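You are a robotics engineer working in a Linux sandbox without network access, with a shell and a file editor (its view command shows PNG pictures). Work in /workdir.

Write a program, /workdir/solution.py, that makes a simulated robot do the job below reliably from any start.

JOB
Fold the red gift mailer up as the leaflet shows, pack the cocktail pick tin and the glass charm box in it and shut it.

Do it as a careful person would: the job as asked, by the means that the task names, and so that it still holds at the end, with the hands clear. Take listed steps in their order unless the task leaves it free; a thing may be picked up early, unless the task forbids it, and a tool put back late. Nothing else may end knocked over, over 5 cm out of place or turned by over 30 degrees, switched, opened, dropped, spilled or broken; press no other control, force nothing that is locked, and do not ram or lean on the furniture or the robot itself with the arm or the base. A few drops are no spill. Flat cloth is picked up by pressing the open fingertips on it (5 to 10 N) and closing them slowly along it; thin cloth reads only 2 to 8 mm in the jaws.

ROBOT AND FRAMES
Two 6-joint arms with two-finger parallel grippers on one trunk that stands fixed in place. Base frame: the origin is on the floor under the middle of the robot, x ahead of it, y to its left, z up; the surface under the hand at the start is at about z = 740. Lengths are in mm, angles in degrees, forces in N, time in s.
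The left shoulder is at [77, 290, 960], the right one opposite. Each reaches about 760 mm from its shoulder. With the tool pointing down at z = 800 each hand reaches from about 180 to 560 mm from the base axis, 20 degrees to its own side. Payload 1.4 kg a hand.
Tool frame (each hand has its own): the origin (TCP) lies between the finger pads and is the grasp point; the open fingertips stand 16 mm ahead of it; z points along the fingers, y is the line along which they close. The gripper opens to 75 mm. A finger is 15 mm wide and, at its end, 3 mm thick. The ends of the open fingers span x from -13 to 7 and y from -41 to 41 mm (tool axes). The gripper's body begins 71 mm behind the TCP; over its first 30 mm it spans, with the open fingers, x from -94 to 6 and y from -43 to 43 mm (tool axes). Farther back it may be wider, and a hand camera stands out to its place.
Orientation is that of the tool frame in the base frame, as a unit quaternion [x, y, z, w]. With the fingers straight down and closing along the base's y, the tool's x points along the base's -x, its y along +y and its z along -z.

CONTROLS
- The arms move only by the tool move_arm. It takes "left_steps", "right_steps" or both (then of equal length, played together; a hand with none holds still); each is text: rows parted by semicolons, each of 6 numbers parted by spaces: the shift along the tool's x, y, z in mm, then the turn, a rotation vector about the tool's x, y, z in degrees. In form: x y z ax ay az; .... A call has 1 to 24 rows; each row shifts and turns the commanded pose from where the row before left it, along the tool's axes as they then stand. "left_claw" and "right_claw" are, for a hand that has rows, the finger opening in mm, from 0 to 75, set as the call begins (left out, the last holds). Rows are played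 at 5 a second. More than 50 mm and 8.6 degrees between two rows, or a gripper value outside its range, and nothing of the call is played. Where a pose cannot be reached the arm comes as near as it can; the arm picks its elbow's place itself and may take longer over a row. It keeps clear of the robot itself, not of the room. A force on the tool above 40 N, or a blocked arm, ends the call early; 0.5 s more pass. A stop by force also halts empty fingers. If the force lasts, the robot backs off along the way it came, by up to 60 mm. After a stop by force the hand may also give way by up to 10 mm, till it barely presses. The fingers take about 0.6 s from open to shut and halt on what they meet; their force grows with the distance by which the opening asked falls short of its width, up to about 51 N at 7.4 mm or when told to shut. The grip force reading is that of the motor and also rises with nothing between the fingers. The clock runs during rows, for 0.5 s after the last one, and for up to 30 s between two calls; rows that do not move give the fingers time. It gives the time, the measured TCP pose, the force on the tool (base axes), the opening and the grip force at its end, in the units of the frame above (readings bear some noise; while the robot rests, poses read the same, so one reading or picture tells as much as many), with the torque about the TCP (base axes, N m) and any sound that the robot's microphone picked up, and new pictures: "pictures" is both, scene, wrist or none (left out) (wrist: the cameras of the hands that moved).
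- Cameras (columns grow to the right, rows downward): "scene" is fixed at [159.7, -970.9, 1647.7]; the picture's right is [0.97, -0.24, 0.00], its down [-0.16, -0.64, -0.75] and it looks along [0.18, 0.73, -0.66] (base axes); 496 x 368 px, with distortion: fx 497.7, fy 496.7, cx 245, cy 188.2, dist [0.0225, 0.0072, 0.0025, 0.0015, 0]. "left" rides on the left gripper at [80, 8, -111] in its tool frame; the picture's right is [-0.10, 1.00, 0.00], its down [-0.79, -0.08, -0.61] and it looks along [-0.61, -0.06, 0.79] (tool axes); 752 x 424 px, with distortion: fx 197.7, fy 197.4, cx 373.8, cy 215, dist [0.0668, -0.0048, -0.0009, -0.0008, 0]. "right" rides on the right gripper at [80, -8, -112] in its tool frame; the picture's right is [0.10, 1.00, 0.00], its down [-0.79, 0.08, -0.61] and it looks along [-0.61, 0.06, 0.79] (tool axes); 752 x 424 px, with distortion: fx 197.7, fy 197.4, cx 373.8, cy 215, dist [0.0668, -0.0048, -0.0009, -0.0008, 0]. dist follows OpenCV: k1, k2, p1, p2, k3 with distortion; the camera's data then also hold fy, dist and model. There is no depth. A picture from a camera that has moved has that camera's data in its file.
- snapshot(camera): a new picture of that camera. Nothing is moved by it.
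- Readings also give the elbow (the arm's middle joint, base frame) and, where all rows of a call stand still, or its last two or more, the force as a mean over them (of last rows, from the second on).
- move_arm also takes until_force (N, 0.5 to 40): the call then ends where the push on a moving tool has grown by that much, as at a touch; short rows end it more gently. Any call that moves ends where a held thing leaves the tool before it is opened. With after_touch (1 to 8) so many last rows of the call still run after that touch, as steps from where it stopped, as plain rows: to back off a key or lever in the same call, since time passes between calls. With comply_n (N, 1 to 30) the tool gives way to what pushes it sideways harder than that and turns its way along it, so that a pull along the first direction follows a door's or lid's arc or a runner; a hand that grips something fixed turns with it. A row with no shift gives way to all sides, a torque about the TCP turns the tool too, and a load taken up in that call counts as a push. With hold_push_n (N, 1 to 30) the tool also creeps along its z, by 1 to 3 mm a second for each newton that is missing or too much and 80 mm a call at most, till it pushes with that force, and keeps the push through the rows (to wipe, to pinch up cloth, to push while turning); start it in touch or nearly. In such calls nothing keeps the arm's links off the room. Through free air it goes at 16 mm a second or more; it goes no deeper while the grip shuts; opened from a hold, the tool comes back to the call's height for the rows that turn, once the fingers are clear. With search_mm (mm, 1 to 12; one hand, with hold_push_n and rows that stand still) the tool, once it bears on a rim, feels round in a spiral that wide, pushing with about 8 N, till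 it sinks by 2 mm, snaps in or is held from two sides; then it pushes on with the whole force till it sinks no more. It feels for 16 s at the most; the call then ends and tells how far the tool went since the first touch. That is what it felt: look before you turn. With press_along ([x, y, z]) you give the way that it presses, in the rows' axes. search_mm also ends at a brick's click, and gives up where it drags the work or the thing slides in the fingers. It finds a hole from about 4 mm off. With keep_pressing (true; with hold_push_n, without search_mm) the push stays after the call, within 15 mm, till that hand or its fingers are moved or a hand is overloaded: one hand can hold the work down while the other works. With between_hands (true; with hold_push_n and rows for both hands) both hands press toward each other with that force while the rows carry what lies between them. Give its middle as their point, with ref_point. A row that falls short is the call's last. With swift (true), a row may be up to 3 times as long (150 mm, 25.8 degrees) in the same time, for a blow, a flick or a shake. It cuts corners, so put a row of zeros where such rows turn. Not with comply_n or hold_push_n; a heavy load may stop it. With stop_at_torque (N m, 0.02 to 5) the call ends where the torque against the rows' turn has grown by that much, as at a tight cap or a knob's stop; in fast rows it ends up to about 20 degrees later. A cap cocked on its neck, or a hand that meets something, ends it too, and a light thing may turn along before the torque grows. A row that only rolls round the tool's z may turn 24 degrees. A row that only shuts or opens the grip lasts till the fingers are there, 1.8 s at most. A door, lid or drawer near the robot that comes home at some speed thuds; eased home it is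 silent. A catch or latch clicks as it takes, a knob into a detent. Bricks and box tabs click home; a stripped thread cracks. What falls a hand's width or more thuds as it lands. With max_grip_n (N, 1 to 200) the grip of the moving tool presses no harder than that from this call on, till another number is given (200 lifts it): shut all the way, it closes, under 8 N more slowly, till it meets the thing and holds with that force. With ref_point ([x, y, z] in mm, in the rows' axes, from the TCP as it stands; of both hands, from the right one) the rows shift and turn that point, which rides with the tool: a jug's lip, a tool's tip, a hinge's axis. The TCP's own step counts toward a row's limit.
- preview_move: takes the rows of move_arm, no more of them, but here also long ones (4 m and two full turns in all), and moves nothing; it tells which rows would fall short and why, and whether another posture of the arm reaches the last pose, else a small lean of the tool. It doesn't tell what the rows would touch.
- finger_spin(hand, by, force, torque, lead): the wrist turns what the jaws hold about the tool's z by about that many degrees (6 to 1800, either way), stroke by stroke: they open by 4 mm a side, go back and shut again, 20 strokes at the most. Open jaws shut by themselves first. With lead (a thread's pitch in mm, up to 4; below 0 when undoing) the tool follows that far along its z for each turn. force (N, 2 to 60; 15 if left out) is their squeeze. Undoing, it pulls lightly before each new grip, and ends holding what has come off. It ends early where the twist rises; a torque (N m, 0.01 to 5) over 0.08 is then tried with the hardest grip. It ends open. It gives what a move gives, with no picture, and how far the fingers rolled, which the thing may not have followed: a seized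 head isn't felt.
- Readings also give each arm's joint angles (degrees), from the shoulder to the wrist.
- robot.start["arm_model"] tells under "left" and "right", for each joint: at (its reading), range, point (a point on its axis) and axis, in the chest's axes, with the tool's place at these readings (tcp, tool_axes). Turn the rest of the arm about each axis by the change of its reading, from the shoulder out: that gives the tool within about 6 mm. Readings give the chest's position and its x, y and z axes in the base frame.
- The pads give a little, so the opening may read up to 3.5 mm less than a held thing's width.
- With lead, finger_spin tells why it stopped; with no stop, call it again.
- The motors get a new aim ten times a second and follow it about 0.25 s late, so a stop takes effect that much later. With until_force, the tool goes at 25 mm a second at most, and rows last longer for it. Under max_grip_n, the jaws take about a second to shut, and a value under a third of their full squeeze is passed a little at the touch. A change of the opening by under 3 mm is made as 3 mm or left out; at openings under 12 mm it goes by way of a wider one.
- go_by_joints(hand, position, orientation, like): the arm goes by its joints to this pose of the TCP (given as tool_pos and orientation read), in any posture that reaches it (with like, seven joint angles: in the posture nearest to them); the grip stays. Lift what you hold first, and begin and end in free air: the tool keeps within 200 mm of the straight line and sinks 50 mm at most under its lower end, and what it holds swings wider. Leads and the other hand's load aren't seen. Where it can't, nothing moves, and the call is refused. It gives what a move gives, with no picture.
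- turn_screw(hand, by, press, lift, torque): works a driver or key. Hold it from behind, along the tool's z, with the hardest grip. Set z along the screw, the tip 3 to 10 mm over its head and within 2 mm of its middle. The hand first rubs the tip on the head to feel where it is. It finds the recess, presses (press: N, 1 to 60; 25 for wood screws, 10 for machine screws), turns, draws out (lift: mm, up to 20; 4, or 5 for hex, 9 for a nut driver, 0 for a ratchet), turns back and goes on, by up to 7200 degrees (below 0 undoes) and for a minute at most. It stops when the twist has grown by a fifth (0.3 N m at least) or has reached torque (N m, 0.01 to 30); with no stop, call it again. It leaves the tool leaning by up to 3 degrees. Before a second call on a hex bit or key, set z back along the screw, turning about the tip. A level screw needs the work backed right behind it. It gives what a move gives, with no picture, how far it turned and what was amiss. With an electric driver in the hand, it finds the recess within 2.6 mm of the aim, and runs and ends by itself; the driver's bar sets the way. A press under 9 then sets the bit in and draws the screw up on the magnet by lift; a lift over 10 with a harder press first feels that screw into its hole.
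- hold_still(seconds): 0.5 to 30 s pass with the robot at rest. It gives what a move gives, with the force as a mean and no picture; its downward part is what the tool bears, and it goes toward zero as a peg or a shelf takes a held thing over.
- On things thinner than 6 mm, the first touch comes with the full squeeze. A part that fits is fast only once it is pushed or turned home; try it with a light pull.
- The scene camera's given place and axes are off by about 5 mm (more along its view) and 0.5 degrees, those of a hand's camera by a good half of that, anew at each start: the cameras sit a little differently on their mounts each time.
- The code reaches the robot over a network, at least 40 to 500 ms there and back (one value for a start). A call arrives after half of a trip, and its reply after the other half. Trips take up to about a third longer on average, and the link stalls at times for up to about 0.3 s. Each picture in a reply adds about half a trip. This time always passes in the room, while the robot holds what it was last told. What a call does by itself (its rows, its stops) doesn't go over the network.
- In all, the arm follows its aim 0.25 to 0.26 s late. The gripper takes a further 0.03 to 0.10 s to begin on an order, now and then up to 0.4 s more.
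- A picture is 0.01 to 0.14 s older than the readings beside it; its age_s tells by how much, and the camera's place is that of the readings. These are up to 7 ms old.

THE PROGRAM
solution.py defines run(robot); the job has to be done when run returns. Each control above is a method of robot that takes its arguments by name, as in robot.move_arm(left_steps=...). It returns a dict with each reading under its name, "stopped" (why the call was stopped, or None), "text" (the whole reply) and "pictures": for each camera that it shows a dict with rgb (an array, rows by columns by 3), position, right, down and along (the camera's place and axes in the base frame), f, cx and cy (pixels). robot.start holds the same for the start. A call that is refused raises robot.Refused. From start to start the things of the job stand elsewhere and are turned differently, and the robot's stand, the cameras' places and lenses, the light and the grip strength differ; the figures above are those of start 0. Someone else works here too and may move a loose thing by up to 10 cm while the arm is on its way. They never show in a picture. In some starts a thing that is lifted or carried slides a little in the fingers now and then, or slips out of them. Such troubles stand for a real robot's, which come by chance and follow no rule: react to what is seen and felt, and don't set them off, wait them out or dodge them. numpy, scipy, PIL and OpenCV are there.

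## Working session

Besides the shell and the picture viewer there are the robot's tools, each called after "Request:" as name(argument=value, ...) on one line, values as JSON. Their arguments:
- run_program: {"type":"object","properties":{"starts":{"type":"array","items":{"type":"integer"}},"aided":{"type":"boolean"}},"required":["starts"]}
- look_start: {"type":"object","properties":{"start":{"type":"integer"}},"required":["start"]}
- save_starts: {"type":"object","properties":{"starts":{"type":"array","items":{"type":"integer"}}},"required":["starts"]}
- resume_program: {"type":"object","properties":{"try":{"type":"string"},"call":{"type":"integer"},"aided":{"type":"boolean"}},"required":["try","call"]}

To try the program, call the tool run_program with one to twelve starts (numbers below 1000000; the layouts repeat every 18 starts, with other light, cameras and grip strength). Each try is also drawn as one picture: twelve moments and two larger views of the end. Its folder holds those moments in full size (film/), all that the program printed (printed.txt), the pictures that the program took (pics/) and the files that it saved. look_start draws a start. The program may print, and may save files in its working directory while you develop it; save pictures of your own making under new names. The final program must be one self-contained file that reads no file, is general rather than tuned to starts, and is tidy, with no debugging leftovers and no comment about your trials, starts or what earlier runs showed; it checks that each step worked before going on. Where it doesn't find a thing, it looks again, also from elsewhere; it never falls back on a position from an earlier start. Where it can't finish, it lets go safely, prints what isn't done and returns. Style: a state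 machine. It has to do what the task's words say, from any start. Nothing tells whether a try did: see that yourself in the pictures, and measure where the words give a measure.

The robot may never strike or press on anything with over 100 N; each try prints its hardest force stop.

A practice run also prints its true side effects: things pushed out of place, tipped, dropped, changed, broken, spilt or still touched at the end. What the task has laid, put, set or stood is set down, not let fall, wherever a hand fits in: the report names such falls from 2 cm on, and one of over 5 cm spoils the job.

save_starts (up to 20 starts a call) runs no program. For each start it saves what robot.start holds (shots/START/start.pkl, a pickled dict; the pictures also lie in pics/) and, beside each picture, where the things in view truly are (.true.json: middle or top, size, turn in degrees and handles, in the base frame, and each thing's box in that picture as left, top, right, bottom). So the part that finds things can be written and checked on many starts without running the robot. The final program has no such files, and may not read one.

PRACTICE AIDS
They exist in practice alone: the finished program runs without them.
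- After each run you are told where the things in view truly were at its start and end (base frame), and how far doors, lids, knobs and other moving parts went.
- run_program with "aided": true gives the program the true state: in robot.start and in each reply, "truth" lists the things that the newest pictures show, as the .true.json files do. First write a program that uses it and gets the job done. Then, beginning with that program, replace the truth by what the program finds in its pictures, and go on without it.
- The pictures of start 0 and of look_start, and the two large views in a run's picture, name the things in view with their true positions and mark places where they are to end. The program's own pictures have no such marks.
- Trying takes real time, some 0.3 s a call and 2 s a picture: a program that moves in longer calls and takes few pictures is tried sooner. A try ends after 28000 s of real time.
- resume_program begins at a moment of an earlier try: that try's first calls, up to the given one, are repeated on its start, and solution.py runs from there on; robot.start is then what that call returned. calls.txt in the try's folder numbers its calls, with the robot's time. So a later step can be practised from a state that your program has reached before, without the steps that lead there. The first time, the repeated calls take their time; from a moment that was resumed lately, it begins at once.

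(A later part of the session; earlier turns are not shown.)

```bash
cd /workdir && cat runs/086_start13/out.txt | cut -c1-220; cat src/a_math.py src/b_card.py
```

```text
resumed {'file': '/workdir/runs/083_start13/st_444.pkl', 'state': None} 918.4 918.4
=== 444 shut_lid t=918 real=0 [410.4   2.  -91.1] fw=89 bw=91 l=48 tf=20 lfe=90 lbe=90 low=90 lwt=81 liw=99 llw=88 rfe=90 rbe=90 row=90 rwt=81 riw=98 rlw=88
445 tuck_flap:1422 L(11 74 51)e(6 1 0)o0 R(-10 -98 139)e(-2 2 2)o0 fw=89 l=48 tf=20 low=90 lwt=81 liw=99 llw=88 row=90 rwt=81 riw=98 rlw=88 M(7 7 y-2)
446 tuck_flap:1424 L(8 63 50)e(3 0 -1)o0 R(-9 -87 140)e(-1 -1 3)o0 M(7 8 y-2)
447 tuck_flap:1428 L(9 61 50)e(4 -2 -1)o0 R(-8 -89 131)e(0 -1 4)o0 tf=30 M(7 8 y-2)
448 tuck_flap:1428 L(10 61 50)e(5 -2 -1)o0 R(-8 -88 114)e(0 -1 1)o0 tf=48 M(7 8 y-2 t1)
449 tuck_flap:1428 L(9 62 51)e(4 -1 0)o0 R(-8 -80 101)e(0 3 1)o0 tf=66 M(7 8 y-2 t2)
450 tuck_flap:1428 L(8 62 55)e(3 -1 4)o0 R(-7 -73 87)e(1 2 0)o0 tf=80 M(6 8 y-2 t1)
451 tuck_flap:1428 L(7 62 54)e(2 -1 3)o0 R(-7 -61 75)e(1 0 0)o0 tf=96 M(6 9 y-2 t1)
452 tuck_flap:1430 L(9 65 58)e(4 2 7)o0 R(-9 -102 119)e(-1 1 5)o0 tf=48 M(6 9 y-1)
453 tuck_flap:1433 R(6 -94 181)e(1 1 6)o0 M(6 9 y-1)
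454 tuck_flap:1434 R(6 -22 166)e(2 3 3)o58 M(6 9 y-1)
455 tuck_flap:1440 L(11 62 58)e(6 -1 7)o0 R(0 -20 152)e(0 4 5)o58 tf=52 M(6 8 y-2)
456 tuck_flap:1440 L(10 60 55)e(5 -3 4)o0 R(2 -17 144)e(2 3 5)o58 tf=72 M(6 8 y-2)
457 tuck_flap:1440 L(10 61 53)e(5 -2 2)o0 R(1 -18 131)e(1 -4 -1)o58 l=52 tf=86 M(6 8 y-2)
458 tuck_flap:1440 L(6 65 52)e(1 2 1)o0 R(-2 -16 123)e(-2 -8 -4)o59 l=56 tf=90 M(3 13 y-2)
459 tuck_flap:1440 L(5 68 51)e(0 5 0)o0 R(-3 -12 119)e(-3 -5 -2)o59 tf=98 M(1 16 y-2)
460 tuck_flap:1440 L(5 69 51)e(0 6 0)o0 R(-4 -13 115)e(-4 -2 3)o59 l=59 tf=104 M(1 16 y-2)
461 tuck_flap:1440 L(4 69 52)e(-1 6 1)o0 R(-2 -15 105)e(-2 -1 1)o58 M(1 16 y-2)
462 tuck_flap:1440 L(5 69 52)e(0 6 1)o0 R(0 -15 96)e(0 3 0)o58 tf=110 M(1 16 y-1)
463 tuck_flap:1440 L(3 62 48)e(-2 -1 -3)o0 R(6 -17 85)e(6 4 -2)o58 tf=118 M(3 9 y1)
464 tuck_flap:1443 L(5 63 49)e(0 0 -2)o0 R(9 -22 83)e(2 3 2)o74 tf=107 M(4 6 y2)
465 tuck_flap:1445 L(-170 63 133)e(0 3 -2)o0 M(4 6 y2)
466 push_lid_home:1452 R(7 -45 65)e(3 9 3)o75 l=82 tf=96 M(4 1 y2)
467 push_lid_home:1456 R(11 -44 58)e(3 1 -7)o75 l=91 tf=88 M(4 1 y2)
468 push_lid_home:1456 R(11 -44 57)e(0 0 -1)o75 M(4 1 y2)
469 lift:769<push_lid_home:1457 R(11 -40 133)e(0 4 6)o75 M(4 1 y2)
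470 stand_by:876 L(-242 -43 150)e(1 1 0)o75 R(249 -33 150)e(2 3 0)o75 bw=91
  LOOK True [404.2   6.3 -87.9] fw=90 bw=92 l=86 tf=88 lfe=83 lbe=95 low=92 lwt=81 liw=99 llw=86 rfe=86 rbe=90 row=88 rwt=79 riw=94 rlw=83
=== 470 shut_lid t=962 real=71 [404.2   6.3 -87.9] fw=89 bw=91 l=92 tf=88 lfe=90 lbe=90 low=90 lwt=81 liw=99 llw=89 rfe=90 rbe=90 row=90 rwt=81 riw=98 rlw=89
"""Folds the red gift mailer, packs the tin and the charm box in it and shuts it.

The job is a state machine (class Job). Each state looks at the mailer, tests
whether its step is done, and either does the step or hands over to the next.
Lengths are in mm, angles in degrees, forces in N. Moves are laid out in the
mailer's frame: u to the right, v toward the lid, z up from the table.
"""
import collections
import copy
import itertools

import cv2
import numpy as np
from scipy.ndimage import map_coordinates
from scipy.spatial.transform import Rotation

TABLE = 740.0
LEFT, RIGHT = -1, 1
SIDES = (LEFT, RIGHT)
NAME = {LEFT: "left", RIGHT: "right"}


class Trouble(Exception):
    """A step went otherwise than planned; the hands withdraw and the state begins anew."""


class Failure(Exception):
    """The job cannot be finished."""


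# ---------------------------------------------------------------- geometry

def vec(*values):
    return np.array(values, float)


U, V, Z = np.eye(3)
NO_FORCE = np.zeros(3)


def norm(a):
    return float(np.linalg.norm(a))


def unit(a):
    return np.asarray(a, float) / norm(a)


def cos_sin(angle):
    return np.cos(np.radians(angle)), np.sin(np.radians(angle))


def heading(angle):
    return vec(*cos_sin(angle), 0)


def inward(side):
    return 90 + 90 * side


def outward(side):
    return 90 - 90 * side


def both(value):
    return dict.fromkeys(SIDES, value)


def rotation(vector):
    return cv2.Rodrigues(np.radians(np.asarray(vector, float)))[0]


def rotvec(matrix):
    return np.degrees(cv2.Rodrigues(matrix)[0].ravel())


def tool(aim, tilt, camera):
    """Fingers down, tilted toward the heading aim; the hand camera lies toward the heading camera."""
    x = heading(camera)
    return rotation(tilt * heading(aim - 90)) @ np.column_stack([x, np.cross(-Z, x), -Z])


def blade(aim, tilt, lean, camera):
    """As tool, with the hand also leaning toward its camera, which lifts its broad body clear."""
    return tool(aim, tilt, camera) @ rotation([0, -lean, 0])


def finger_toward(axes, direction, opening):
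    """Offset along the tool's y of the open finger that lies toward direction."""
    return (opening / 2 + 1) * np.sign(axes[:, 1] @ direction)


# -------------------------------------------------------------- the mailer

THICK = 2.5


def blank_panels():
    """Each panel of the flat blank: its parent, a point on its crease, the crease's axis, its outline."""
    def mirrored(half):
        return half + [(-u, v) for u, v in half[::-1] if u]

    panels = {
        "base": (None, (0, 56.5), (-1, 0), mirrored([(93.3, -56.5), (93.3, 56.5)])),
        "front": ("base", (0, -56.5), (-1, 0), mirrored(
            [(0, -109.5), (5, -110.8), (8.7, -114.5), (10, -119.5), (90, -119.5), (90, -56.5)])),
        "back": ("base", (0, 56.5), (1, 0), mirrored([(90, 56.5), (90, 119.5)])),
        "lid": ("back", (0, 119.5), (1, 0), mirrored([(82.3, 119.5), (82.3, 229)])),
        "flap": ("lid", (0, 229), (1, 0), mirrored([(77, 229), (77, 262), (74, 273), (66, 280), (55, 283)])),
    }
    ear = [(90, 59), (141, 59), (141, 101), (116, 115), (90, 117)]
    for side in SIDES:
        for name, parent, crease, outline in (
            ("front ear", "front", 90, [(u, -v) for u, v in ear[::-1]]),
            ("back ear", "back", 90, ear),
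            ("outer", "base", 93.3, [(93.3, -56.5), (156.3, -56.5), (156.3, 56.5), (93.3, 56.5)]),
            ("rim", ("outer", side), 156.3, [(156.3, -53), (163.1, -53), (163.1, 53), (156.3, 53)]),
            ("inner", ("rim", side), 163.1, [(163.1, -52.5), (223, -50), (223, 50), (163.1, 52.5)]),
            ("wing", "lid", 82.3,
             [(82.3, 119.5), (100, 125.5), (118, 141), (134.5, 166), (134.5, 201), (82.3, 219)]),
        ):
            panels[name, side] = (parent, (side * crease, 0), (0, -side),
                                  [(side * u, v) for u, v in outline][::side])
    return panels


def outline_samples(corners, step=5):
    """Points along an anticlockwise outline and their outward normals; zero normals mark the corners."""
    corners = np.array(corners, float)
    points, normals = [], []
    for a, b in zip(corners, np.roll(corners, -1, 0)):
        length, along = norm(b - a), unit(b - a)
        points.append(a)
        normals.append((0, 0))
        if length > 8:
            for t in np.linspace(3.5, length - 3.5, int(length / step)):
                points.append(a + t * along)
                normals.append((along[1], -along[0]))
    return np.pad(points, ((0, 0), (0, 1))), np.pad(np.array(normals, float), ((0, 0), (0, 1)))


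PANELS = blank_panels()
CREASES = list(PANELS)[1:]
SAMPLES = {name: outline_samples(panel[3]) for name, panel in PANELS.items()}


def hangs_on(name, crease):
    return name is not None and (name == crease or hangs_on(PANELS[name][0], crease))


CARRIED = {crease: np.concatenate([np.full(len(SAMPLES[name][0]), hangs_on(name, crease)) for name in PANELS])
           for crease in PANELS}


def panel_mask(corners):
    """A panel's area on a grid of whole millimetres that begins at (-250, -250) of the flat blank."""
    return cv2.fillPoly(np.zeros((560, 560), np.uint8), [np.int32(np.round(corners)) + 250], 1).T > 0


MASKS = {name: panel_mask(panel[3]) for name, panel in PANELS.items()}


class Mailer:
    """What is believed of the mailer: its place (x, y, turn) and the angle of each crease."""

    def __init__(self):
        self.place = vec(380, 0, -90)
        self.angle = dict.fromkeys(PANELS, 0.0)

    def frame(self):
        return vec(*self.place[:2], TABLE), rotation(self.place[2] * Z)

    def panels(self):
        """Axes and origin of each panel's middle plane in the base frame."""
        origin, axes = self.frame()
        placed = {None: (axes, origin + THICK / 2 * Z)}
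        for name, (parent, point, axis, _) in PANELS.items():
            axes, origin = placed[parent]
            fold, point = rotation(vec(*axis, 0) * self.angle[name]), vec(*point, 0)
            placed[name] = axes @ fold, origin + axes @ (point - fold @ point)
        del placed[None]
        return placed

    def outlines(self, eye):
        """The outline of the face that each panel turns to the eye."""
        return [(SAMPLES[name][0] + THICK / 2 * np.sign((eye - origin) @ axes[:, 2]) * Z) @ axes.T + origin
                for name, (axes, origin) in self.panels().items()]

    def cast(self, eye, points):
        """Sends rays through points and tells how far behind each of them the first card lies."""
        rays = points - eye
        nearest = np.full(len(rays), np.inf)
        for name, (axes, origin) in self.panels().items():
            start, along = (eye - origin) @ axes, rays @ axes
            share = -start[2] / (along[:, 2] + 1e-9)
            u, v = np.clip(start[:2] + share[:, None] * along[:, :2] + 250.5, 0, 559).astype(int).T
            nearest = np.where(MASKS[name][u, v] & (share > 0) & (share < nearest), share, nearest)
        return (nearest - 1) * np.linalg.norm(rays, axis=1)

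    def point(self, name, u, v):
        """Where a point of the flat blank now lies, in the mailer's frame."""
        (origin, frame), (axes, offset) = self.frame(), self.panels()[name]
        return frame.T @ (axes @ vec(u, v, 0) + offset - origin)


class Item:
    """A small box of one colour that is to be packed."""

    def __init__(self, name, colour, size):
        self.name, self.colour, self.size = name, colour, vec(*size)
        self.place = vec(400, 0, 0)
        self.floor, self.seen = 0.0, False

    def top(self):
        corners = np.array([(-1, -1, 2), (1, -1, 2), (1, 1, 2), (-1, 1, 2)]) * self.size / 2
        return corners @ rotation(self.place[2] * Z).T + vec(*self.place[:2], TABLE + self.floor)

    def outlines(self, eye):
        top = self.top()
        foot = top - self.size[2] * Z
        return [top] + [np.array([top[i - 1], top[i], foot[i], foot[i - 1]]) for i in range(4)]
```

View /workdir/runs/086_start13/film.png

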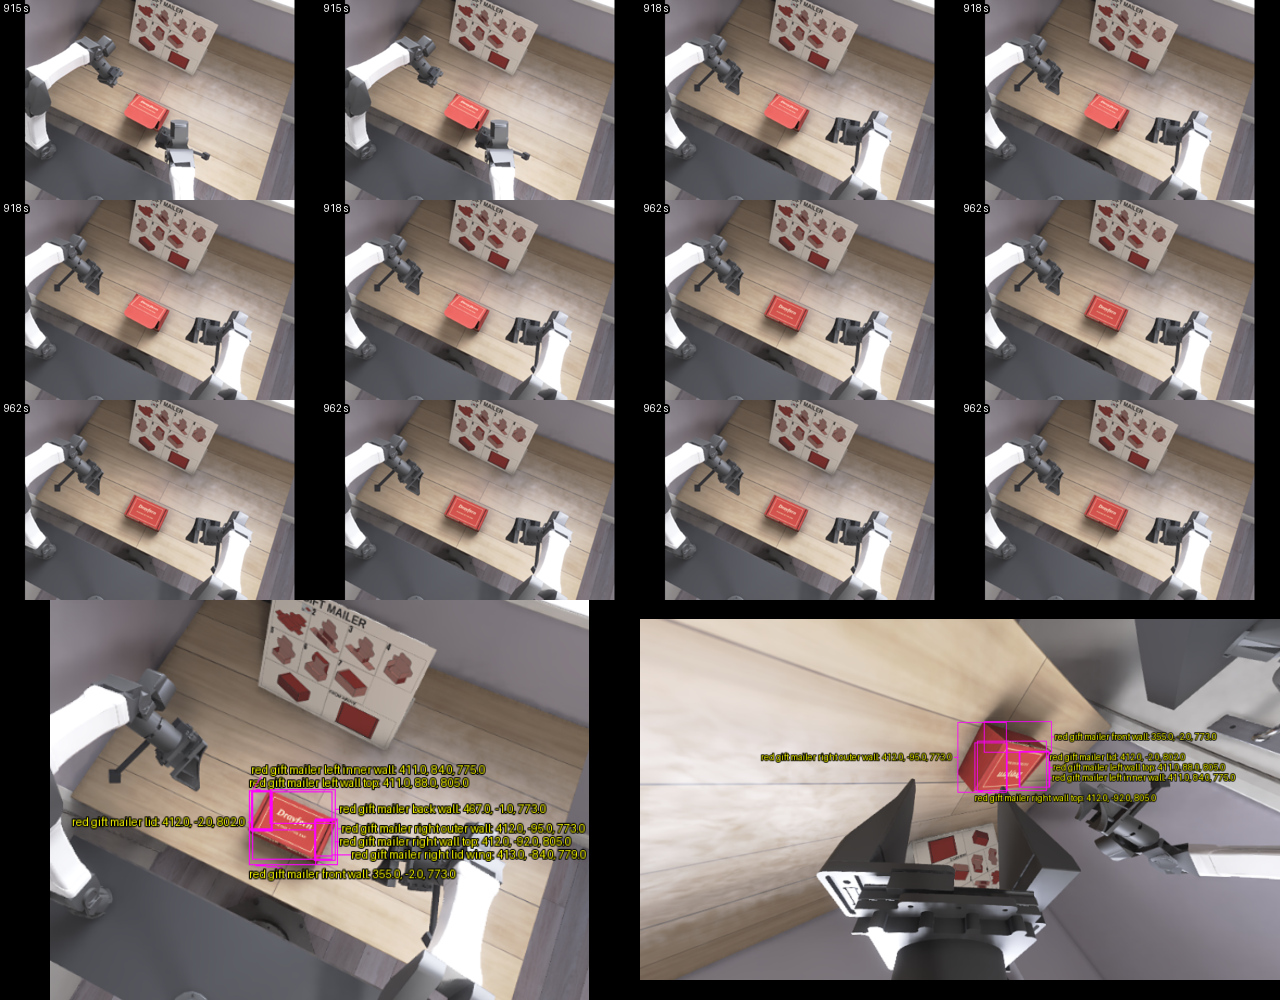

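```bash
cd /workdir && cat src/c_vision.py
```

```text
# ------------------------------------------------------------------ vision

class View:
    """A picture with its camera's place, and the solids of the robot that may hide things in it.

    doubt tells how far off the camera may be: along the base axes (mm) and about them (degrees).
    """

    def __init__(self, picture, axes, eye, doubt, solids):
        self.lens = {key: picture[key] for key in ("f", "fy", "cx", "cy", "dist")}
        self.axes, self.eye, self.doubt = axes, eye, np.repeat(doubt, 3)
        r, g, b = cv2.GaussianBlur(picture["rgb"].astype(np.float32), (0, 0), 0.7).transpose(2, 0, 1)
        self.chroma = np.minimum(r - g, r - 2 * g + b)
        self.redness = self.chroma / (r + 10)
        self.shades = np.log(r + 20), 0.6 * np.log(g + 20)
        self.hidden = np.zeros(r.shape, np.uint8)
        for solid in solids:
            ahead = self.in_front(solid)
            if ahead.sum() > 2:
                cv2.fillConvexPoly(self.hidden, cv2.convexHull(np.int32(self.project(solid[ahead]))), 1)
        self.evidence = {"red": np.clip((self.redness - 0.3) / 0.08, -1, 1)}
        blueness, greenness = (b - np.maximum(r, g)) / (b + 10) - 0.1, (g - r) / (g + 10) - 0.06
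        for colour, shade in (("green", np.minimum(greenness, -blueness) / 0.06), ("blue", blueness / 0.06)):
            shade = cv2.morphologyEx(shade, cv2.MORPH_CLOSE, np.ones((5, 5)))
            self.evidence[colour] = np.clip(shade, -0.1, 1)
            self.evidence["red"][shade > 1] = 0
        for shade in self.evidence.values():
            shade[(self.hidden > 0) & (shade < 0)] = 0
        red, disc = self.evidence["red"], cv2.getStructuringElement(cv2.MORPH_ELLIPSE, (3, 3))
        self.clear_red = np.maximum(cv2.erode(red, disc), 0) + np.minimum(cv2.dilate(red, disc), 0)

    def in_front(self, points):
        local = (points - self.eye) @ self.axes
        return local[..., 2] > 0.3 * np.linalg.norm(local, axis=-1)

    def project(self, points):
        local = (points - self.eye) @ self.axes
        depth = np.maximum(local[..., 2], 0.3 * np.hypot(local[..., 0], local[..., 1]) + 1e-6)
        x, y = local[..., 0] / depth, local[..., 1] / depth
        k1, k2, p1, p2, k3 = self.lens["dist"]
        r2 = np.minimum(x * x + y * y, 6)
        gain = 1 + k1 * r2 + k2 * r2 ** 2 + k3 * r2 ** 3
        return np.stack([
            self.lens["f"] * (x * gain + 2 * p1 * x * y + p2 * (r2 + 2 * x * x)) + self.lens["cx"],
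            self.lens["fy"] * (y * gain + 2 * p2 * x * y + p1 * (r2 + 2 * y * y)) + self.lens["cy"]], -1)

    def pixel_size(self, thing):
        return norm(vec(*thing.place[:2], TABLE) - self.eye) / self.lens["f"]

    def silhouette(self, thing):
        outlines = thing.outlines(self.eye)
        ends = np.cumsum([len(outline) for outline in outlines])[:-1]
        return filled(self.hidden.shape, np.split(self.project(np.vstack(outlines)), ends))

    def table_map(self, colour, xs, ys):
        """The evidence of a colour, laid out on a grid on the table."""
        grid = np.stack(np.broadcast_arrays(xs[None], ys[:, None], TABLE), -1)
        pixels = self.project(grid).astype(np.float32)
        return cv2.remap(self.evidence[colour], pixels, None, cv2.INTER_LINEAR) * self.in_front(grid)

    def edges(self, mailer):
        """The outlines' pixels, their normals and spacing, and which are to show on the silhouette or within it."""
        points, placed = np.vstack(mailer.outlines(self.eye)), mailer.panels()
        outward = np.vstack([SAMPLES[name][1] @ placed[name][0].T for name in PANELS])
        along = np.vstack([np.cross(Z, SAMPLES[name][1]) @ placed[name][0].T for name in PANELS])
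        pixels = self.project(points)
        tangent = self.project(points + along) - pixels
        spacing = np.linalg.norm(tangent, axis=1)
        normal = tangent[:, ::-1] * (1, -1) / (spacing[:, None] + 1e-9)
        normal *= np.sign(((self.project(points + outward) - pixels) * normal).sum(1))[:, None]
        across = np.cross(points - self.eye, along)
        across *= np.sign((across * outward).sum(1, keepdims=True)) / (np.linalg.norm(across, axis=1)[:, None] + 1e-9)
        across *= 2.5 * self.pixel_size(mailer)
        before, own, beyond = (mailer.cast(self.eye, points + side * across) for side in (-1, 0, 1))
        shown = self.in_front(points) & (spacing > 0.05) & (own > -3)
        return pixels, normal, spacing, shown & np.isinf(beyond), shown & np.isfinite(before + beyond) & (
            before + beyond > 15)

    def find_edges(self, mailer, reach):
        """Pairs points of the mailer's outlines with the nearest borders of red, or of shade within the red."""
        pixels, normal, spacing, outer, inner = self.edges(mailer)
        free = outer | inner
        pixels, normal, spacing, outer = pixels[free], normal[free], spacing[free], outer[free]

        def sample(image, offsets, order=1):
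            at = pixels[:, None] + offsets[..., None] * normal[:, None]
            return map_coordinates(image, [at[..., 1], at[..., 0]], order=order, mode="nearest")

        steps = np.arange(-reach - 1, reach + 1.1, 0.5)
        drop, *changes = (profile[:, :-4] - profile[:, 4:]
                          for profile in (sample(image, steps) for image in (self.chroma, *self.shades)))
        drop = np.where(outer[:, None], drop, np.hypot(*changes))
        best = (drop * (1 - np.where(outer, 0.3, 0.6)[:, None] * abs(steps[2:-2]) / reach)).argmax(1)
        peak = np.clip(best, 1, drop.shape[1] - 2)
        a, b, c = (drop[np.arange(len(peak)), peak + i] for i in (-1, 0, 1))
        offset = steps[peak + 2] + np.clip(0.25 * (a - c) / np.minimum(a - 2 * b + c, -1e-6), -0.5, 0.5)
        found = pixels + offset[:, None] * normal
        across = offset[:, None] + vec(-2, 2.5)
        redness = sample(self.redness, across)
        open_to_view = ((found > 4) & (found < vec(*self.hidden.shape[::-1]) - 5)).all(1)
        open_to_view &= ~sample(self.hidden, across, 0).any(1)
        good = open_to_view & (best == peak) & np.where(outer, (redness[:, 0] > 0.3) & (redness[:, 1] < 0.27),
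                                                        (b > 0.09) & (redness.max(1) > 0.3))
        weight = np.minimum(1, 1.25 * spacing) * np.where(outer, 1, 0.5)
        return np.flatnonzero(free)[good], found[good], normal[good], weight[good], weight[open_to_view].sum()


def filled(shape, polygons):
    mask = np.zeros(shape, np.uint8)
    for polygon in polygons:
        cv2.fillPoly(mask, [np.int32(np.round(polygon * 16))], 1, shift=4)
    return mask


def search(thing, views, colour, span, turns, step, radius, pull=0.0):
    """Moves the thing to where it covers most of its colour, its first face counting double.

    Returns the share of it that is seen there.
    """
    half, shifts = int(radius / step), int(span / step)
    grid = np.arange(-half - shifts, half + shifts + 1) * step
    start = thing.place.copy()
    maps = [view.table_map(colour, start[0] + grid, start[1] + grid) for view in views]
    offsets = np.arange(-shifts, shifts + 1) * step
    best = (-np.inf, 0, start)
    for turn in turns:
        thing.place = start + (0, 0, turn)
        total, shares = -pull * (np.hypot(offsets[None], offsets[:, None]) + abs(turn)), []
        for view, seen in zip(views, maps):
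            eye = view.eye
            shadows = [eye[:2] + (p[:, :2] - eye[:2]) * (eye[2] - TABLE) / np.maximum(eye[2] - p[:, 2:], 20)
                       for p in thing.outlines(eye)]
            shadows = [(shadow - start[:2]) / step + half for shadow in shadows]
            shape = filled((2 * half + 1,) * 2, shadows) + filled((2 * half + 1,) * 2, shadows[:1])
            shares.append(cv2.matchTemplate(seen, shape.astype(np.float32), cv2.TM_CCORR) / max(shape.sum(), 1))
            total = total + shares[-1]
        i, j = np.unravel_index(total.argmax(), total.shape)
        if total[i, j] > best[0]:
            best = total[i, j], max(share[i, j] for share in shares), start + (offsets[j], offsets[i], turn)
    thing.place = best[2]
    return best[1]


def agreement(mailer, views):
    """How well the pictures bear the belief out: by the red that it covers and by the edges that show."""
    score = 0.0
    for view in views:
        *_, weights, total = view.find_edges(mailer, 2)
        area = view.clear_red[view.silhouette(mailer) > 0].sum() * view.pixel_size(mailer) ** 2
        score += weights.sum() - total / 2 + area / 100
    return score


def scan(mailer, views, crease):
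    """Gives a crease the angle that fits best, if that fits clearly better than the believed one. Tells if so."""
    believed, scores = mailer.angle[crease], {}
    for angle in (believed, *range(0, 103, 6)):
        mailer.angle[crease] = angle
        scores[angle] = agreement(mailer, views) - 14 * (angle != believed)
    mailer.angle[crease] = max(scores, key=scores.get)
    return mailer.angle[crease] != believed


def refine(mailer, views, creases=(), reaches=(8, 5, 3), place_doubt=10.0):
    """Least squares on the silhouette: the mailer's place, the given creases, and the cameras within their doubt.

    Returns the share of the silhouette that lies on a border of red, and the information on the unknowns.
    """
    creases = list(dict.fromkeys(creases))
    first = 3 + len(creases)
    doubt = np.concatenate([[place_doubt] * 3, [3.0] * len(creases), *(np.r_[view.doubt, 0.2] for view in views)])
    moved = np.zeros(len(doubt))
    for reach in reaches:
        matches = [view.find_edges(mailer, reach) for view in views]
        for _ in range(2):
            info, pull, placed = np.diag(doubt ** -2.0), moved / doubt ** 2, mailer.panels()
            on_border = 0
            for k, (view, (good, found, normal, weight, _)) in enumerate(zip(views, matches)):
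                points = np.vstack(mailer.outlines(view.eye))[good]
                pixels, column = view.project(points), first + 7 * k
                slope = np.stack([((view.project(points + 0.1 * e) - pixels) * normal).sum(1) * 10
                                  for e in np.eye(3)], 1)
                jacobian = np.zeros((len(points), len(doubt)))
                jacobian[:, :2] = slope[:, :2]
                jacobian[:, 2] = np.radians(np.cross(points - mailer.frame()[0], slope)[:, 2])
                for i, crease in enumerate(creases):
                    (axes, origin), (_, point, axis, _) = placed[crease], PANELS[crease]
                    torque = np.cross(points - origin - axes @ vec(*point, 0), slope) @ (axes @ vec(*axis, 0))
                    jacobian[:, 3 + i] = np.radians(torque) * CARRIED[crease][good]
                jacobian[:, column:column + 3] = -slope
                jacobian[:, column + 3:column + 6] = -np.radians(np.cross(points - view.eye, slope))
                jacobian[:, column + 6] = 1
                error = ((pixels - found) * normal).sum(1) + moved[column + 6]
                on_border += weight @ (abs(error) < 1.5)
                weight = weight / (1 + (error / (0.25 * reach)) ** 2)
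                info += jacobian.T @ (weight[:, None] * jacobian)
                pull += jacobian.T @ (weight * error)
            step = -np.linalg.solve(info, pull)
            moved += step
            mailer.place = mailer.place + step[:3]
            for crease, change in zip(creases, step[3:]):
                mailer.angle[crease] += change
            for view, change in zip(views, step[first:].reshape(-1, 7)):
                view.eye, view.axes = view.eye + change[:3], rotation(change[3:6]) @ view.axes
    return on_border / max(40, sum(match[4] for match in matches)), info


def find_mailer(mailer, pictures, outcomes):
    """Finds the mailer's place and folds. outcomes are sets of angles that it may have now, the likeliest first.

    Returns the share of its edges that show.
    """
    fits = []
    for outcome in outcomes:
        trial, views = copy.deepcopy(mailer), [copy.copy(view) for view in pictures]
        trial.angle.update(outcome)
        search(trial, views, "red", 120, range(-30, 31, 5), 4, 300, pull=0.001)
        loose = [crease for crease in ("back", "front") if trial.angle[crease] > 3]
        loose += [crease for crease in outcome if 3 < trial.angle[crease] < 78]
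        refine(trial, views, loose)
        fits.append((agreement(trial, views) - 10 * bool(fits), trial, views, loose))
    _, trial, views, loose = max(fits, key=lambda fit: fit[0])
    for doubtful in (dict.fromkeys(itertools.chain(*outcomes)), CREASES):
        for _ in range(3):
            changed = [crease for crease in doubtful if scan(trial, views, crease)]
            loose += changed
            share = refine(trial, views, loose)[0]
            if not changed:
                break
        if share > 0.7:
            break
    mailer.place = trial.place
    mailer.angle.update(trial.angle)
    return share


def find_item(item, views, span):
    """Looks for an item within span of its believed place; tells whether it is seen."""
    believed = item.place.copy()
    search(item, views, item.colour, span, range(-90, 90, 15), 5, 100)
    share = search(item, views, item.colour, 9, np.arange(-10, 11, 2.0), 1.5, 100)
    if share < 0.45:
        item.place = believed
    return share >= 0.45
```

```bash
cd /workdir && cat src/d_rig.py
```

```text
# ---------------------------------------------------------------- the arms

JOINTS = [0, 1, 3, 4, 5, 6]
FINGERTIP = vec(0, 0, 16)
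SERVO_GAIN = vec(80, 80, 80, 10, 10, 10)            # N m per radian
LINK_FLEX = vec(0.05, 0.03, 0.08, 0.55, 0.3, 0.3)   # degrees per N m that the readings miss
FRICTION_LAG = vec(0.4, 0.8, 0.6, 0.45, 0.45, 0.35)  # degrees


def solid(points):
    """A convex solid, as points along the lines between its corners."""
    return np.array([a + (b - a) * t for a, b in itertools.combinations(np.array(points, float), 2)
                     for t in (0, 0.25, 0.5, 0.75, 1)])


def block(xs, ys, zs):
    return solid(list(itertools.product(xs, ys, zs)))


FINGER = solid([(x, y, 19) for x in (-10, 10) for y in (-3, 6)]
               + [(x, y, -58) for x in (-100, 10) for y in (-3, 32)])
PALM = block((-100, 12), (-75, 75), (-56, -100))
WRIST = block((-85, -5), (-40, 40), (-100, -210))
CAMERA = block((0, 115), (-32, 32), (-92, -148))
JOINT = block((-45, 45), (-45, 45), (-45, 45))
TRUNK = block((-100, 166), (-430, 430), (790, 878))


class Step:
    """A waypoint in the mailer's frame: a fingertip's place, the tool's axes and the force it is to exert.

    finger is the offset of that fingertip along the tool's y.
    """

    def __init__(self, at, axes, force=NO_FORCE, finger=0.0):
        self.at, self.axes, self.finger = np.array(at, float), axes, finger
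        self.force = np.array(force, float)


class Arm:
    """An arm's kinematics, its calibration, and the soft joints' give and lag."""

    def __init__(self, side, start):
        self.side, self.name = side, NAME[side]
        model, chest = start["arm_model"][self.name], np.array(start["chest position"])
        self.zero, self.range = np.array(model["at"])[JOINTS], np.array(model["range"])[JOINTS]
        self.points = np.array(model["point"])[JOINTS] + chest
        self.axes = np.array([unit(axis) for axis in np.array(model["axis"])[JOINTS]])
        self.tcp = np.array(model["tcp"]) + chest
        self.tool_axes = Rotation.from_matrix(np.array(model["tool_axes"]).T).as_matrix()
        self.calibration = np.zeros(12)   # joint offsets, then the camera's shift and turn on its mount
        self.lag, self.trim, self.torque = np.zeros(6), np.zeros(6), np.zeros(6)
        self.nudge = np.zeros(3)
        self.read(start)
        self.restart()

    def read(self, reply):
        self.pose = (np.array(reply[self.name + "_tool_pos"], float),
                     Rotation.from_quat(reply[self.name + "_orientation"]).as_matrix())
        self.joints = self.inverse(*self.pose, np.array(reply[self.name + "_joint angles"])[JOINTS])
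        self.opening = reply[self.name + "_opening"]

    def restart(self):
        """Takes the present pose as the commanded one."""
        self.command, self.aimed_joints = self.pose, self.joints
        self.torque, self.nudge = np.zeros(6), np.zeros(3)
        place, axes = self.true_pose()
        self.aim = place + axes @ FINGERTIP, axes, NO_FORCE

    def chain(self, joints):
        """The TCP, the tool's axes, and each joint's point and axis."""
        turn, shift, points, axes = np.eye(3), np.zeros(3), [], []
        for point, axis, angle in zip(self.points, self.axes, joints - self.zero):
            points.append(turn @ point + shift)
            axes.append(turn @ axis)
            joint = rotation(axis * angle)
            shift, turn = shift + turn @ (point - joint @ point), turn @ joint
        return turn @ self.tcp + shift, turn @ self.tool_axes, np.array(points), np.array(axes)

    def inverse(self, place, tool_axes, joints):
        joints = np.array(joints, float)
        for _ in range(30):
            now, now_axes, points, axes = self.chain(joints)
            error = np.r_[place - now, 3 * rotvec(tool_axes @ now_axes.T)]
            if error @ error < 1e-4:
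                break
            jacobian = np.vstack([np.radians(np.cross(axes, now - points)).T, 3 * axes.T])
            step = np.linalg.solve(jacobian.T @ jacobian + 1e-3 * np.eye(6), jacobian.T @ error)
            joints += step * min(1, 25 / abs(step).max())
        return joints

    def sag(self, joints):
        """How far the links bend under their own weight, as joint angles."""
        _, tool_axes, p, axes = self.chain(joints)
        masses = vec(0, 1.2, 1.0, 0.45, 0.4, 0.7)[:, None]
        centres = np.array([p[0], (p[1] + p[2]) / 2, (p[2] + p[3]) / 2, p[4], p[5], p[5] + 40 * tool_axes[:, 2]])
        moments = np.array([(masses[i:] * (centres[i:] - p[i])).sum(0) for i in range(6)])
        return 9.81e-3 * np.cross(moments, axes)[:, 2] * LINK_FLEX * (0, 1, 1, 1, 1, 0)

    def true_pose(self):
        return self.chain(self.joints + self.calibration[:6] + self.sag(self.joints) - self.torque * LINK_FLEX)[:2]

    def levers(self, joints):
        """Joint torque (N m) for each newton at the fingertips."""
        place, tool_axes, points, axes = self.chain(joints)
        return np.cross(axes, place + tool_axes @ FINGERTIP - points) / 1000

    def margin(self, tip, axes):
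        """How far the joints stay from their stops (degrees) with the fingertips at tip; negative out of reach."""
        joints = self.inverse(tip - axes @ FINGERTIP, axes, self.zero)
        place, reached = self.chain(joints)[:2]
        miss = norm(place + reached @ FINGERTIP - tip)
        return -miss if miss > 1 else min((joints - self.range[:, 0]).min(), (self.range[:, 1] - joints).min())

    def joints_for(self, tip, axes, near):
        """The joint readings at which the fingertips truly lie at tip."""
        true = self.inverse(tip - axes @ FINGERTIP, axes, near + self.calibration[:6])
        return true - self.calibration[:6] - self.sag(true)

    def plan(self, goals, stride, twist):
        """Rows that carry the fingertips through the goals, leading them so far as to exert each goal's force."""
        tip, axes, force = self.aim
        joints, rows = self.joints_for(tip, axes, self.joints), []
        for goal_tip, goal_axes, goal_force in goals:
            turn = rotvec(axes.T @ goal_axes)
            count = max(norm(goal_tip - tip) / stride, norm(turn) / twist, norm(goal_force - force) / 2.5)
            for t in np.linspace(0, 1, max(1, int(np.ceil(count - 0.05))) + 1)[1:]:
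                before = joints
                joints = self.joints_for(tip + (goal_tip - tip) * t, axes @ rotation(turn * t), joints)
                self.lag = np.clip(self.lag + 2 * (joints - before), -FRICTION_LAG, FRICTION_LAG)
                self.torque = self.bearable(joints, self.levers(joints) @ (force + (goal_force - force) * t))
                lead = np.degrees(self.torque / SERVO_GAIN) + self.torque * LINK_FLEX + self.lag + self.trim
                rows += self.rows_to(*self.chain(np.clip(joints + lead, *(self.range + (2, -2)).T))[:2])
            tip, axes, force = goal_tip, goal_axes, goal_force
        self.aim, self.aimed_joints = (tip, axes, force), joints
        return rows

    def reaches_aim(self):
        """Tells whether the last waypoint lies within the joints' ranges, or all but."""
        joints = np.clip(self.aimed_joints + self.calibration[:6], *self.range.T)
        place, axes = self.chain(joints)[:2]
        return norm(place + axes @ FINGERTIP - self.aim[0]) < 30

    def bearable(self, joints, torque):
        """Scales torque down so that the command stays within the lead that the controller allows."""
        place, axes = self.chain(joints)[:2]
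        led, led_axes = self.chain(joints + np.degrees(torque / SERVO_GAIN))[:2]
        return torque / max(1, norm(led - place) / 118, norm(rotvec(axes.T @ led_axes)) / 22.5)

    def rows_to(self, place, axes):
        now, now_axes = self.command
        turn = rotvec(now_axes.T @ axes)
        count = max(1, int(np.ceil(max(norm(place - now) / 49, norm(turn) / 8.5))))
        self.command = place, axes
        return [np.r_[(now_axes @ rotation(turn * i / count)).T @ (place - now) / count, turn / count]
                for i in range(count)]

    def mount(self, picture):
        """The hand camera's given axes and place in the tool's frame."""
        (place, axes), (camera, eye) = self.pose, given_camera(picture)
        return axes.T @ camera, axes.T @ (eye - place)

    def camera(self, mount, joints, calibration):
        place, axes = self.chain(joints + calibration[:6] + self.sag(joints))[:2]
        return axes @ rotation(calibration[9:]) @ mount[0], place + axes @ (mount[1] + calibration[6:9])

    def solids(self, own_camera):
        place, axes = self.true_pose()
        finger = FINGER + self.opening / 2 * V
        parts = [finger, finger * (1, -1, 1), PALM, WRIST] + ([] if own_camera else [CAMERA])
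        points = self.chain(self.joints)[2]
        links = [] if own_camera else [np.vstack([JOINT + a, JOINT + b]) for a, b in zip(points[1:], points[2:])]
        return [part @ axes.T + place for part in parts] + links


def given_camera(picture):
    return np.column_stack([picture["right"], picture["down"], picture["along"]]), np.array(picture["position"], float)


class Rig:
    """Moves the fingertips in the mailer's frame and takes calibrated pictures."""

    def __init__(self, robot, mailer):
        self.robot, self.mailer, self.reply = robot, mailer, robot.start
        self.arms = {side: Arm(side, robot.start) for side in SIDES}
        self.scene = given_camera(robot.start["pictures"]["scene"])
        self.sightings, self.clicks = [], 0

    def call(self, control, **arguments):
        try:
            self.reply = getattr(self.robot, control)(**arguments)
        except self.robot.Refused as refusal:
            self.restart(SIDES)
            raise Trouble(f"a move was refused: {refusal}") from refusal
        for arm in self.arms.values():
            arm.read(self.reply)
        self.clicks += sum(line.count("click") for line in self.reply["text"].split("\n") if line.startswith("heard"))
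        DEV.called(self, control, arguments)  #D

    def restart(self, sides):
        for side in sides:
            self.arms[side].restart()

    def tip(self, side, finger=0.0):
        (origin, frame), (place, axes) = self.mailer.frame(), self.arms[side].true_pose()
        return frame.T @ (place + axes @ (FINGERTIP + finger * V) - origin)

    def axes(self, side):
        """The aimed axes of a tool."""
        return self.mailer.frame()[1].T @ self.arms[side].aim[1]

    def aimed(self, side):
        """The waypoint that a hand was last sent to."""
        (origin, frame), (tip, axes, force) = self.mailer.frame(), self.arms[side].aim
        return Step(frame.T @ (tip - origin), frame.T @ axes, frame.T @ force)

    def fixed(self, x, y, height, axes, force=NO_FORCE):
        """A waypoint that is given in the base frame, with its height over the table."""
        origin, frame = self.mailer.frame()
        return Step(frame.T @ (vec(x, y, TABLE + height) - origin), frame.T @ axes, force)

    def go(self, ways, claws=None, stride=35, twist=7.5, rest=0, grip=None, pictures=None, retries=2, exact=True):
        """Plays a waypoint, or a list of them, for each hand in ways; claws are finger openings by hand.

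        Unless exact, a pose out of reach is let pass.
        """
        origin, frame = self.mailer.frame()
        ways = {side: way if isinstance(way, list) else [way] for side, way in ways.items()}
        rows = {side: self.arms[side].plan(
            [(origin + frame @ (step.at - step.finger * step.axes[:, 1]), frame @ step.axes, frame @ step.force)
             for step in way], stride, twist) for side, way in ways.items()}
        if exact and not all(self.arms[side].reaches_aim() for side in rows):
            self.restart(rows)
            raise Trouble("a pose is out of reach")
        count = max(map(len, rows.values())) + rest
        for first in range(0, count, 24):
            arguments = {NAME[side] + "_claw": float(opening) for side, opening in (claws or {}).items()}
            for side, own in rows.items():
                part = (own + [np.zeros(6)] * count)[first:min(count, first + 24)]
                arguments[NAME[side] + "_steps"] = ";".join(" ".join(f"{x:.3f}" for x in row) for row in part)
            if grip:
                arguments["max_grip_n"] = grip
            if pictures and first + 24 >= count:
                arguments["pictures"] = pictures
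            self.call("move_arm", **arguments)
            stopped = self.reply["stopped"] or ("out of reach" in self.reply["text"] and "a pose was out of reach")
            if stopped:
                ends = {side: self.aimed(side) for side in SIDES}
                self.restart(SIDES if self.reply["stopped"] else rows)
                if retries and "left the tool" in stopped:
                    return self.go(ends, claws, stride, twist, rest, grip, pictures, retries - 1, exact)
                if exact or self.reply["stopped"]:
                    raise Trouble(stopped)
                return

    def claw(self, sides, opening, grip=200, rows=3):
        """Sets the fingers while the hands keep still."""
        arguments = {"max_grip_n": grip}
        for side in sides:
            arguments[NAME[side] + "_steps"] = ";".join(["0 0 0 0 0 0"] * rows)
            arguments[NAME[side] + "_claw"] = float(opening)
        self.call("move_arm", **arguments)
        if self.reply["stopped"]:
            ends = {side: self.aimed(side) for side in SIDES}
            self.restart(SIDES)
            self.go(ends, dict.fromkeys(sides, opening), rest=rows)

    def settle(self, ways, within=1.5, **options):
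        """Goes as go does, then trims away what the soft joints fell short by."""
        self.go(ways, **options)
        ends = {side: way[-1] if isinstance(way, list) else way for side, way in ways.items()}
        off = [side for side, end in ends.items() if norm(end.at - self.tip(side, end.finger)) > within]
        for side in off:
            arm = self.arms[side]
            arm.trim = np.clip(arm.trim + 0.8 * (arm.aimed_joints - arm.joints), -2.5, 2.5)
        if off:
            self.go({side: ends[side] for side in off})

    def track(self, steps, limit=4, gain=0.6, level=False, **options):
        """Goes to one waypoint a hand, and builds up a small extra force against the error that is left."""
        self.go({side: Step(step.at, step.axes, step.force + self.arms[side].nudge, step.finger)
                 for side, step in steps.items()}, **options)
        keep = vec(1, 1, not level)
        for side, step in steps.items():
            error = keep * (step.at - self.tip(side, step.finger))
            nudge = self.arms[side].nudge + gain * keep * (self.stiffness(side) @ error)
            self.arms[side].nudge = nudge / max(1, norm(nudge) / limit)

    def stiffness(self, side):
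        frame, levers = self.mailer.frame()[1], self.arms[side].levers(self.arms[side].joints)
        return frame.T @ np.linalg.inv(levers.T @ (levers / SERVO_GAIN[:, None])) @ frame / 1000

    def relax(self, *sides):
        for side in sides:
            self.arms[side].nudge = np.zeros(3)

    def lift(self, sides, height):
        """Takes the force off the hands and raises them."""
        self.relax(*sides)
        self.go({side: [Step(self.tip(side) + rise * Z, self.axes(side)) for rise in (0, height)] for side in sides})

    def wait(self, seconds):
        self.call("hold_still", seconds=seconds)

    def take_pictures(self):
        still = "0 0 0 0 0 0"
        self.call("move_arm", left_steps=still, right_steps=still, pictures="both")

    def views(self, doubt=(1.5, 0.4)):
        """The pictures of the last move, by camera, with the hand cameras where the calibration puts them."""
        views = {}
        for name, picture in self.reply["pictures"].items():
            solids = [TRUNK] + [part for arm in self.arms.values() for part in arm.solids(arm.name == name)]
            if name == "scene":
                views[name] = View(picture, *self.scene, (0.5, 0.03), solids)
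            for side, arm in self.arms.items():
                if arm.name == name:
                    camera = arm.camera(arm.mount(picture), arm.joints, arm.calibration)
                    views[side] = View(picture, *camera, doubt, solids)
        return views

    def sight(self, side):
        """Fits the last picture of a hand camera to the flat blank and keeps it for the calibration."""
        view, arm = self.views((15, 4))[side], self.arms[side]
        share, info = refine(self.mailer, [view], reaches=(32, 22, 14, 8, 4, 3), place_doubt=1e-3)
        DEV.sighted(self, side, view, share)  #D
        if share > 0.7:
            spread = np.linalg.inv(info)[3:9, 3:9] + np.diag(vec(0.8, 0.8, 0.8, 0.2, 0.2, 0.2) ** 2)
            self.sightings.append((side, arm.mount(self.reply["pictures"][arm.name]), arm.joints,
                                   view.axes, view.eye, np.linalg.inv(np.linalg.cholesky(spread))))

    def sight_both(self):
        for side in SIDES:
            self.sight(side)

    def blank_unmoved(self):
        """Tells from the last scene picture whether the blank still lies where it is believed to."""
        believed = self.mailer.place
        share = refine(self.mailer, [self.views()["scene"]], reaches=(6, 4, 3))[0]
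        moved, self.mailer.place = abs(self.mailer.place - believed), believed
        return share > 0.6 and (moved < (4, 4, 1.2)).all()

    def calibrate(self):
        """Solves for both arms' calibrations and for the shift and turn by which the scene camera is off."""
        pivot = vec(350, 0, TABLE)
        doubt = np.r_[np.tile([1.5, 1.5, 1.5, 2.5, 2, 2.5, 1.5, 1.5, 2, 0.3, 0.3, 0.3], 2), 8, 8, 0.7]

        def corrected(axes, eye, x):
            turn = rotation(x[26] * Z)
            return turn @ axes, pivot + turn @ (eye - pivot) + vec(*x[24:26], 0)

        def errors(x):
            parts = [x / doubt]
            for side, mount, joints, axes, eye, weight in self.sightings:
                axes, eye = corrected(axes, eye, x)
                own_axes, own_eye = self.arms[side].camera(mount, joints, x[:12] if side == LEFT else x[12:24])
                error = weight @ np.r_[own_eye - eye, rotvec(own_axes @ axes.T)]
                parts.append(error / (1 + error @ error / 50) ** 0.25)
            return np.concatenate(parts)

        x = np.r_[self.arms[LEFT].calibration, self.arms[RIGHT].calibration, 0, 0, 0]
        for _ in range(5):
            error = errors(x)
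            jacobian = np.stack([(errors(x + 0.02 * e) - error) / 0.02 for e in np.eye(27)], 1)
            x -= np.linalg.lstsq(jacobian, error, rcond=None)[0]
        DEV.log("calibration", x[:12], x[12:24], x[24:], np.linalg.norm(errors(x)[27:].reshape(-1, 6), axis=1))  #D
        self.arms[LEFT].calibration, self.arms[RIGHT].calibration = x[:12], x[12:24]
        self.scene = corrected(*self.scene, x)
        self.sightings = [(*old[:3], *corrected(*old[3:5], x), old[5]) for old in self.sightings]
        self.mailer.place = np.r_[corrected(np.eye(3), self.mailer.frame()[0], x)[1][:2], self.mailer.place[2] + x[26]]
```

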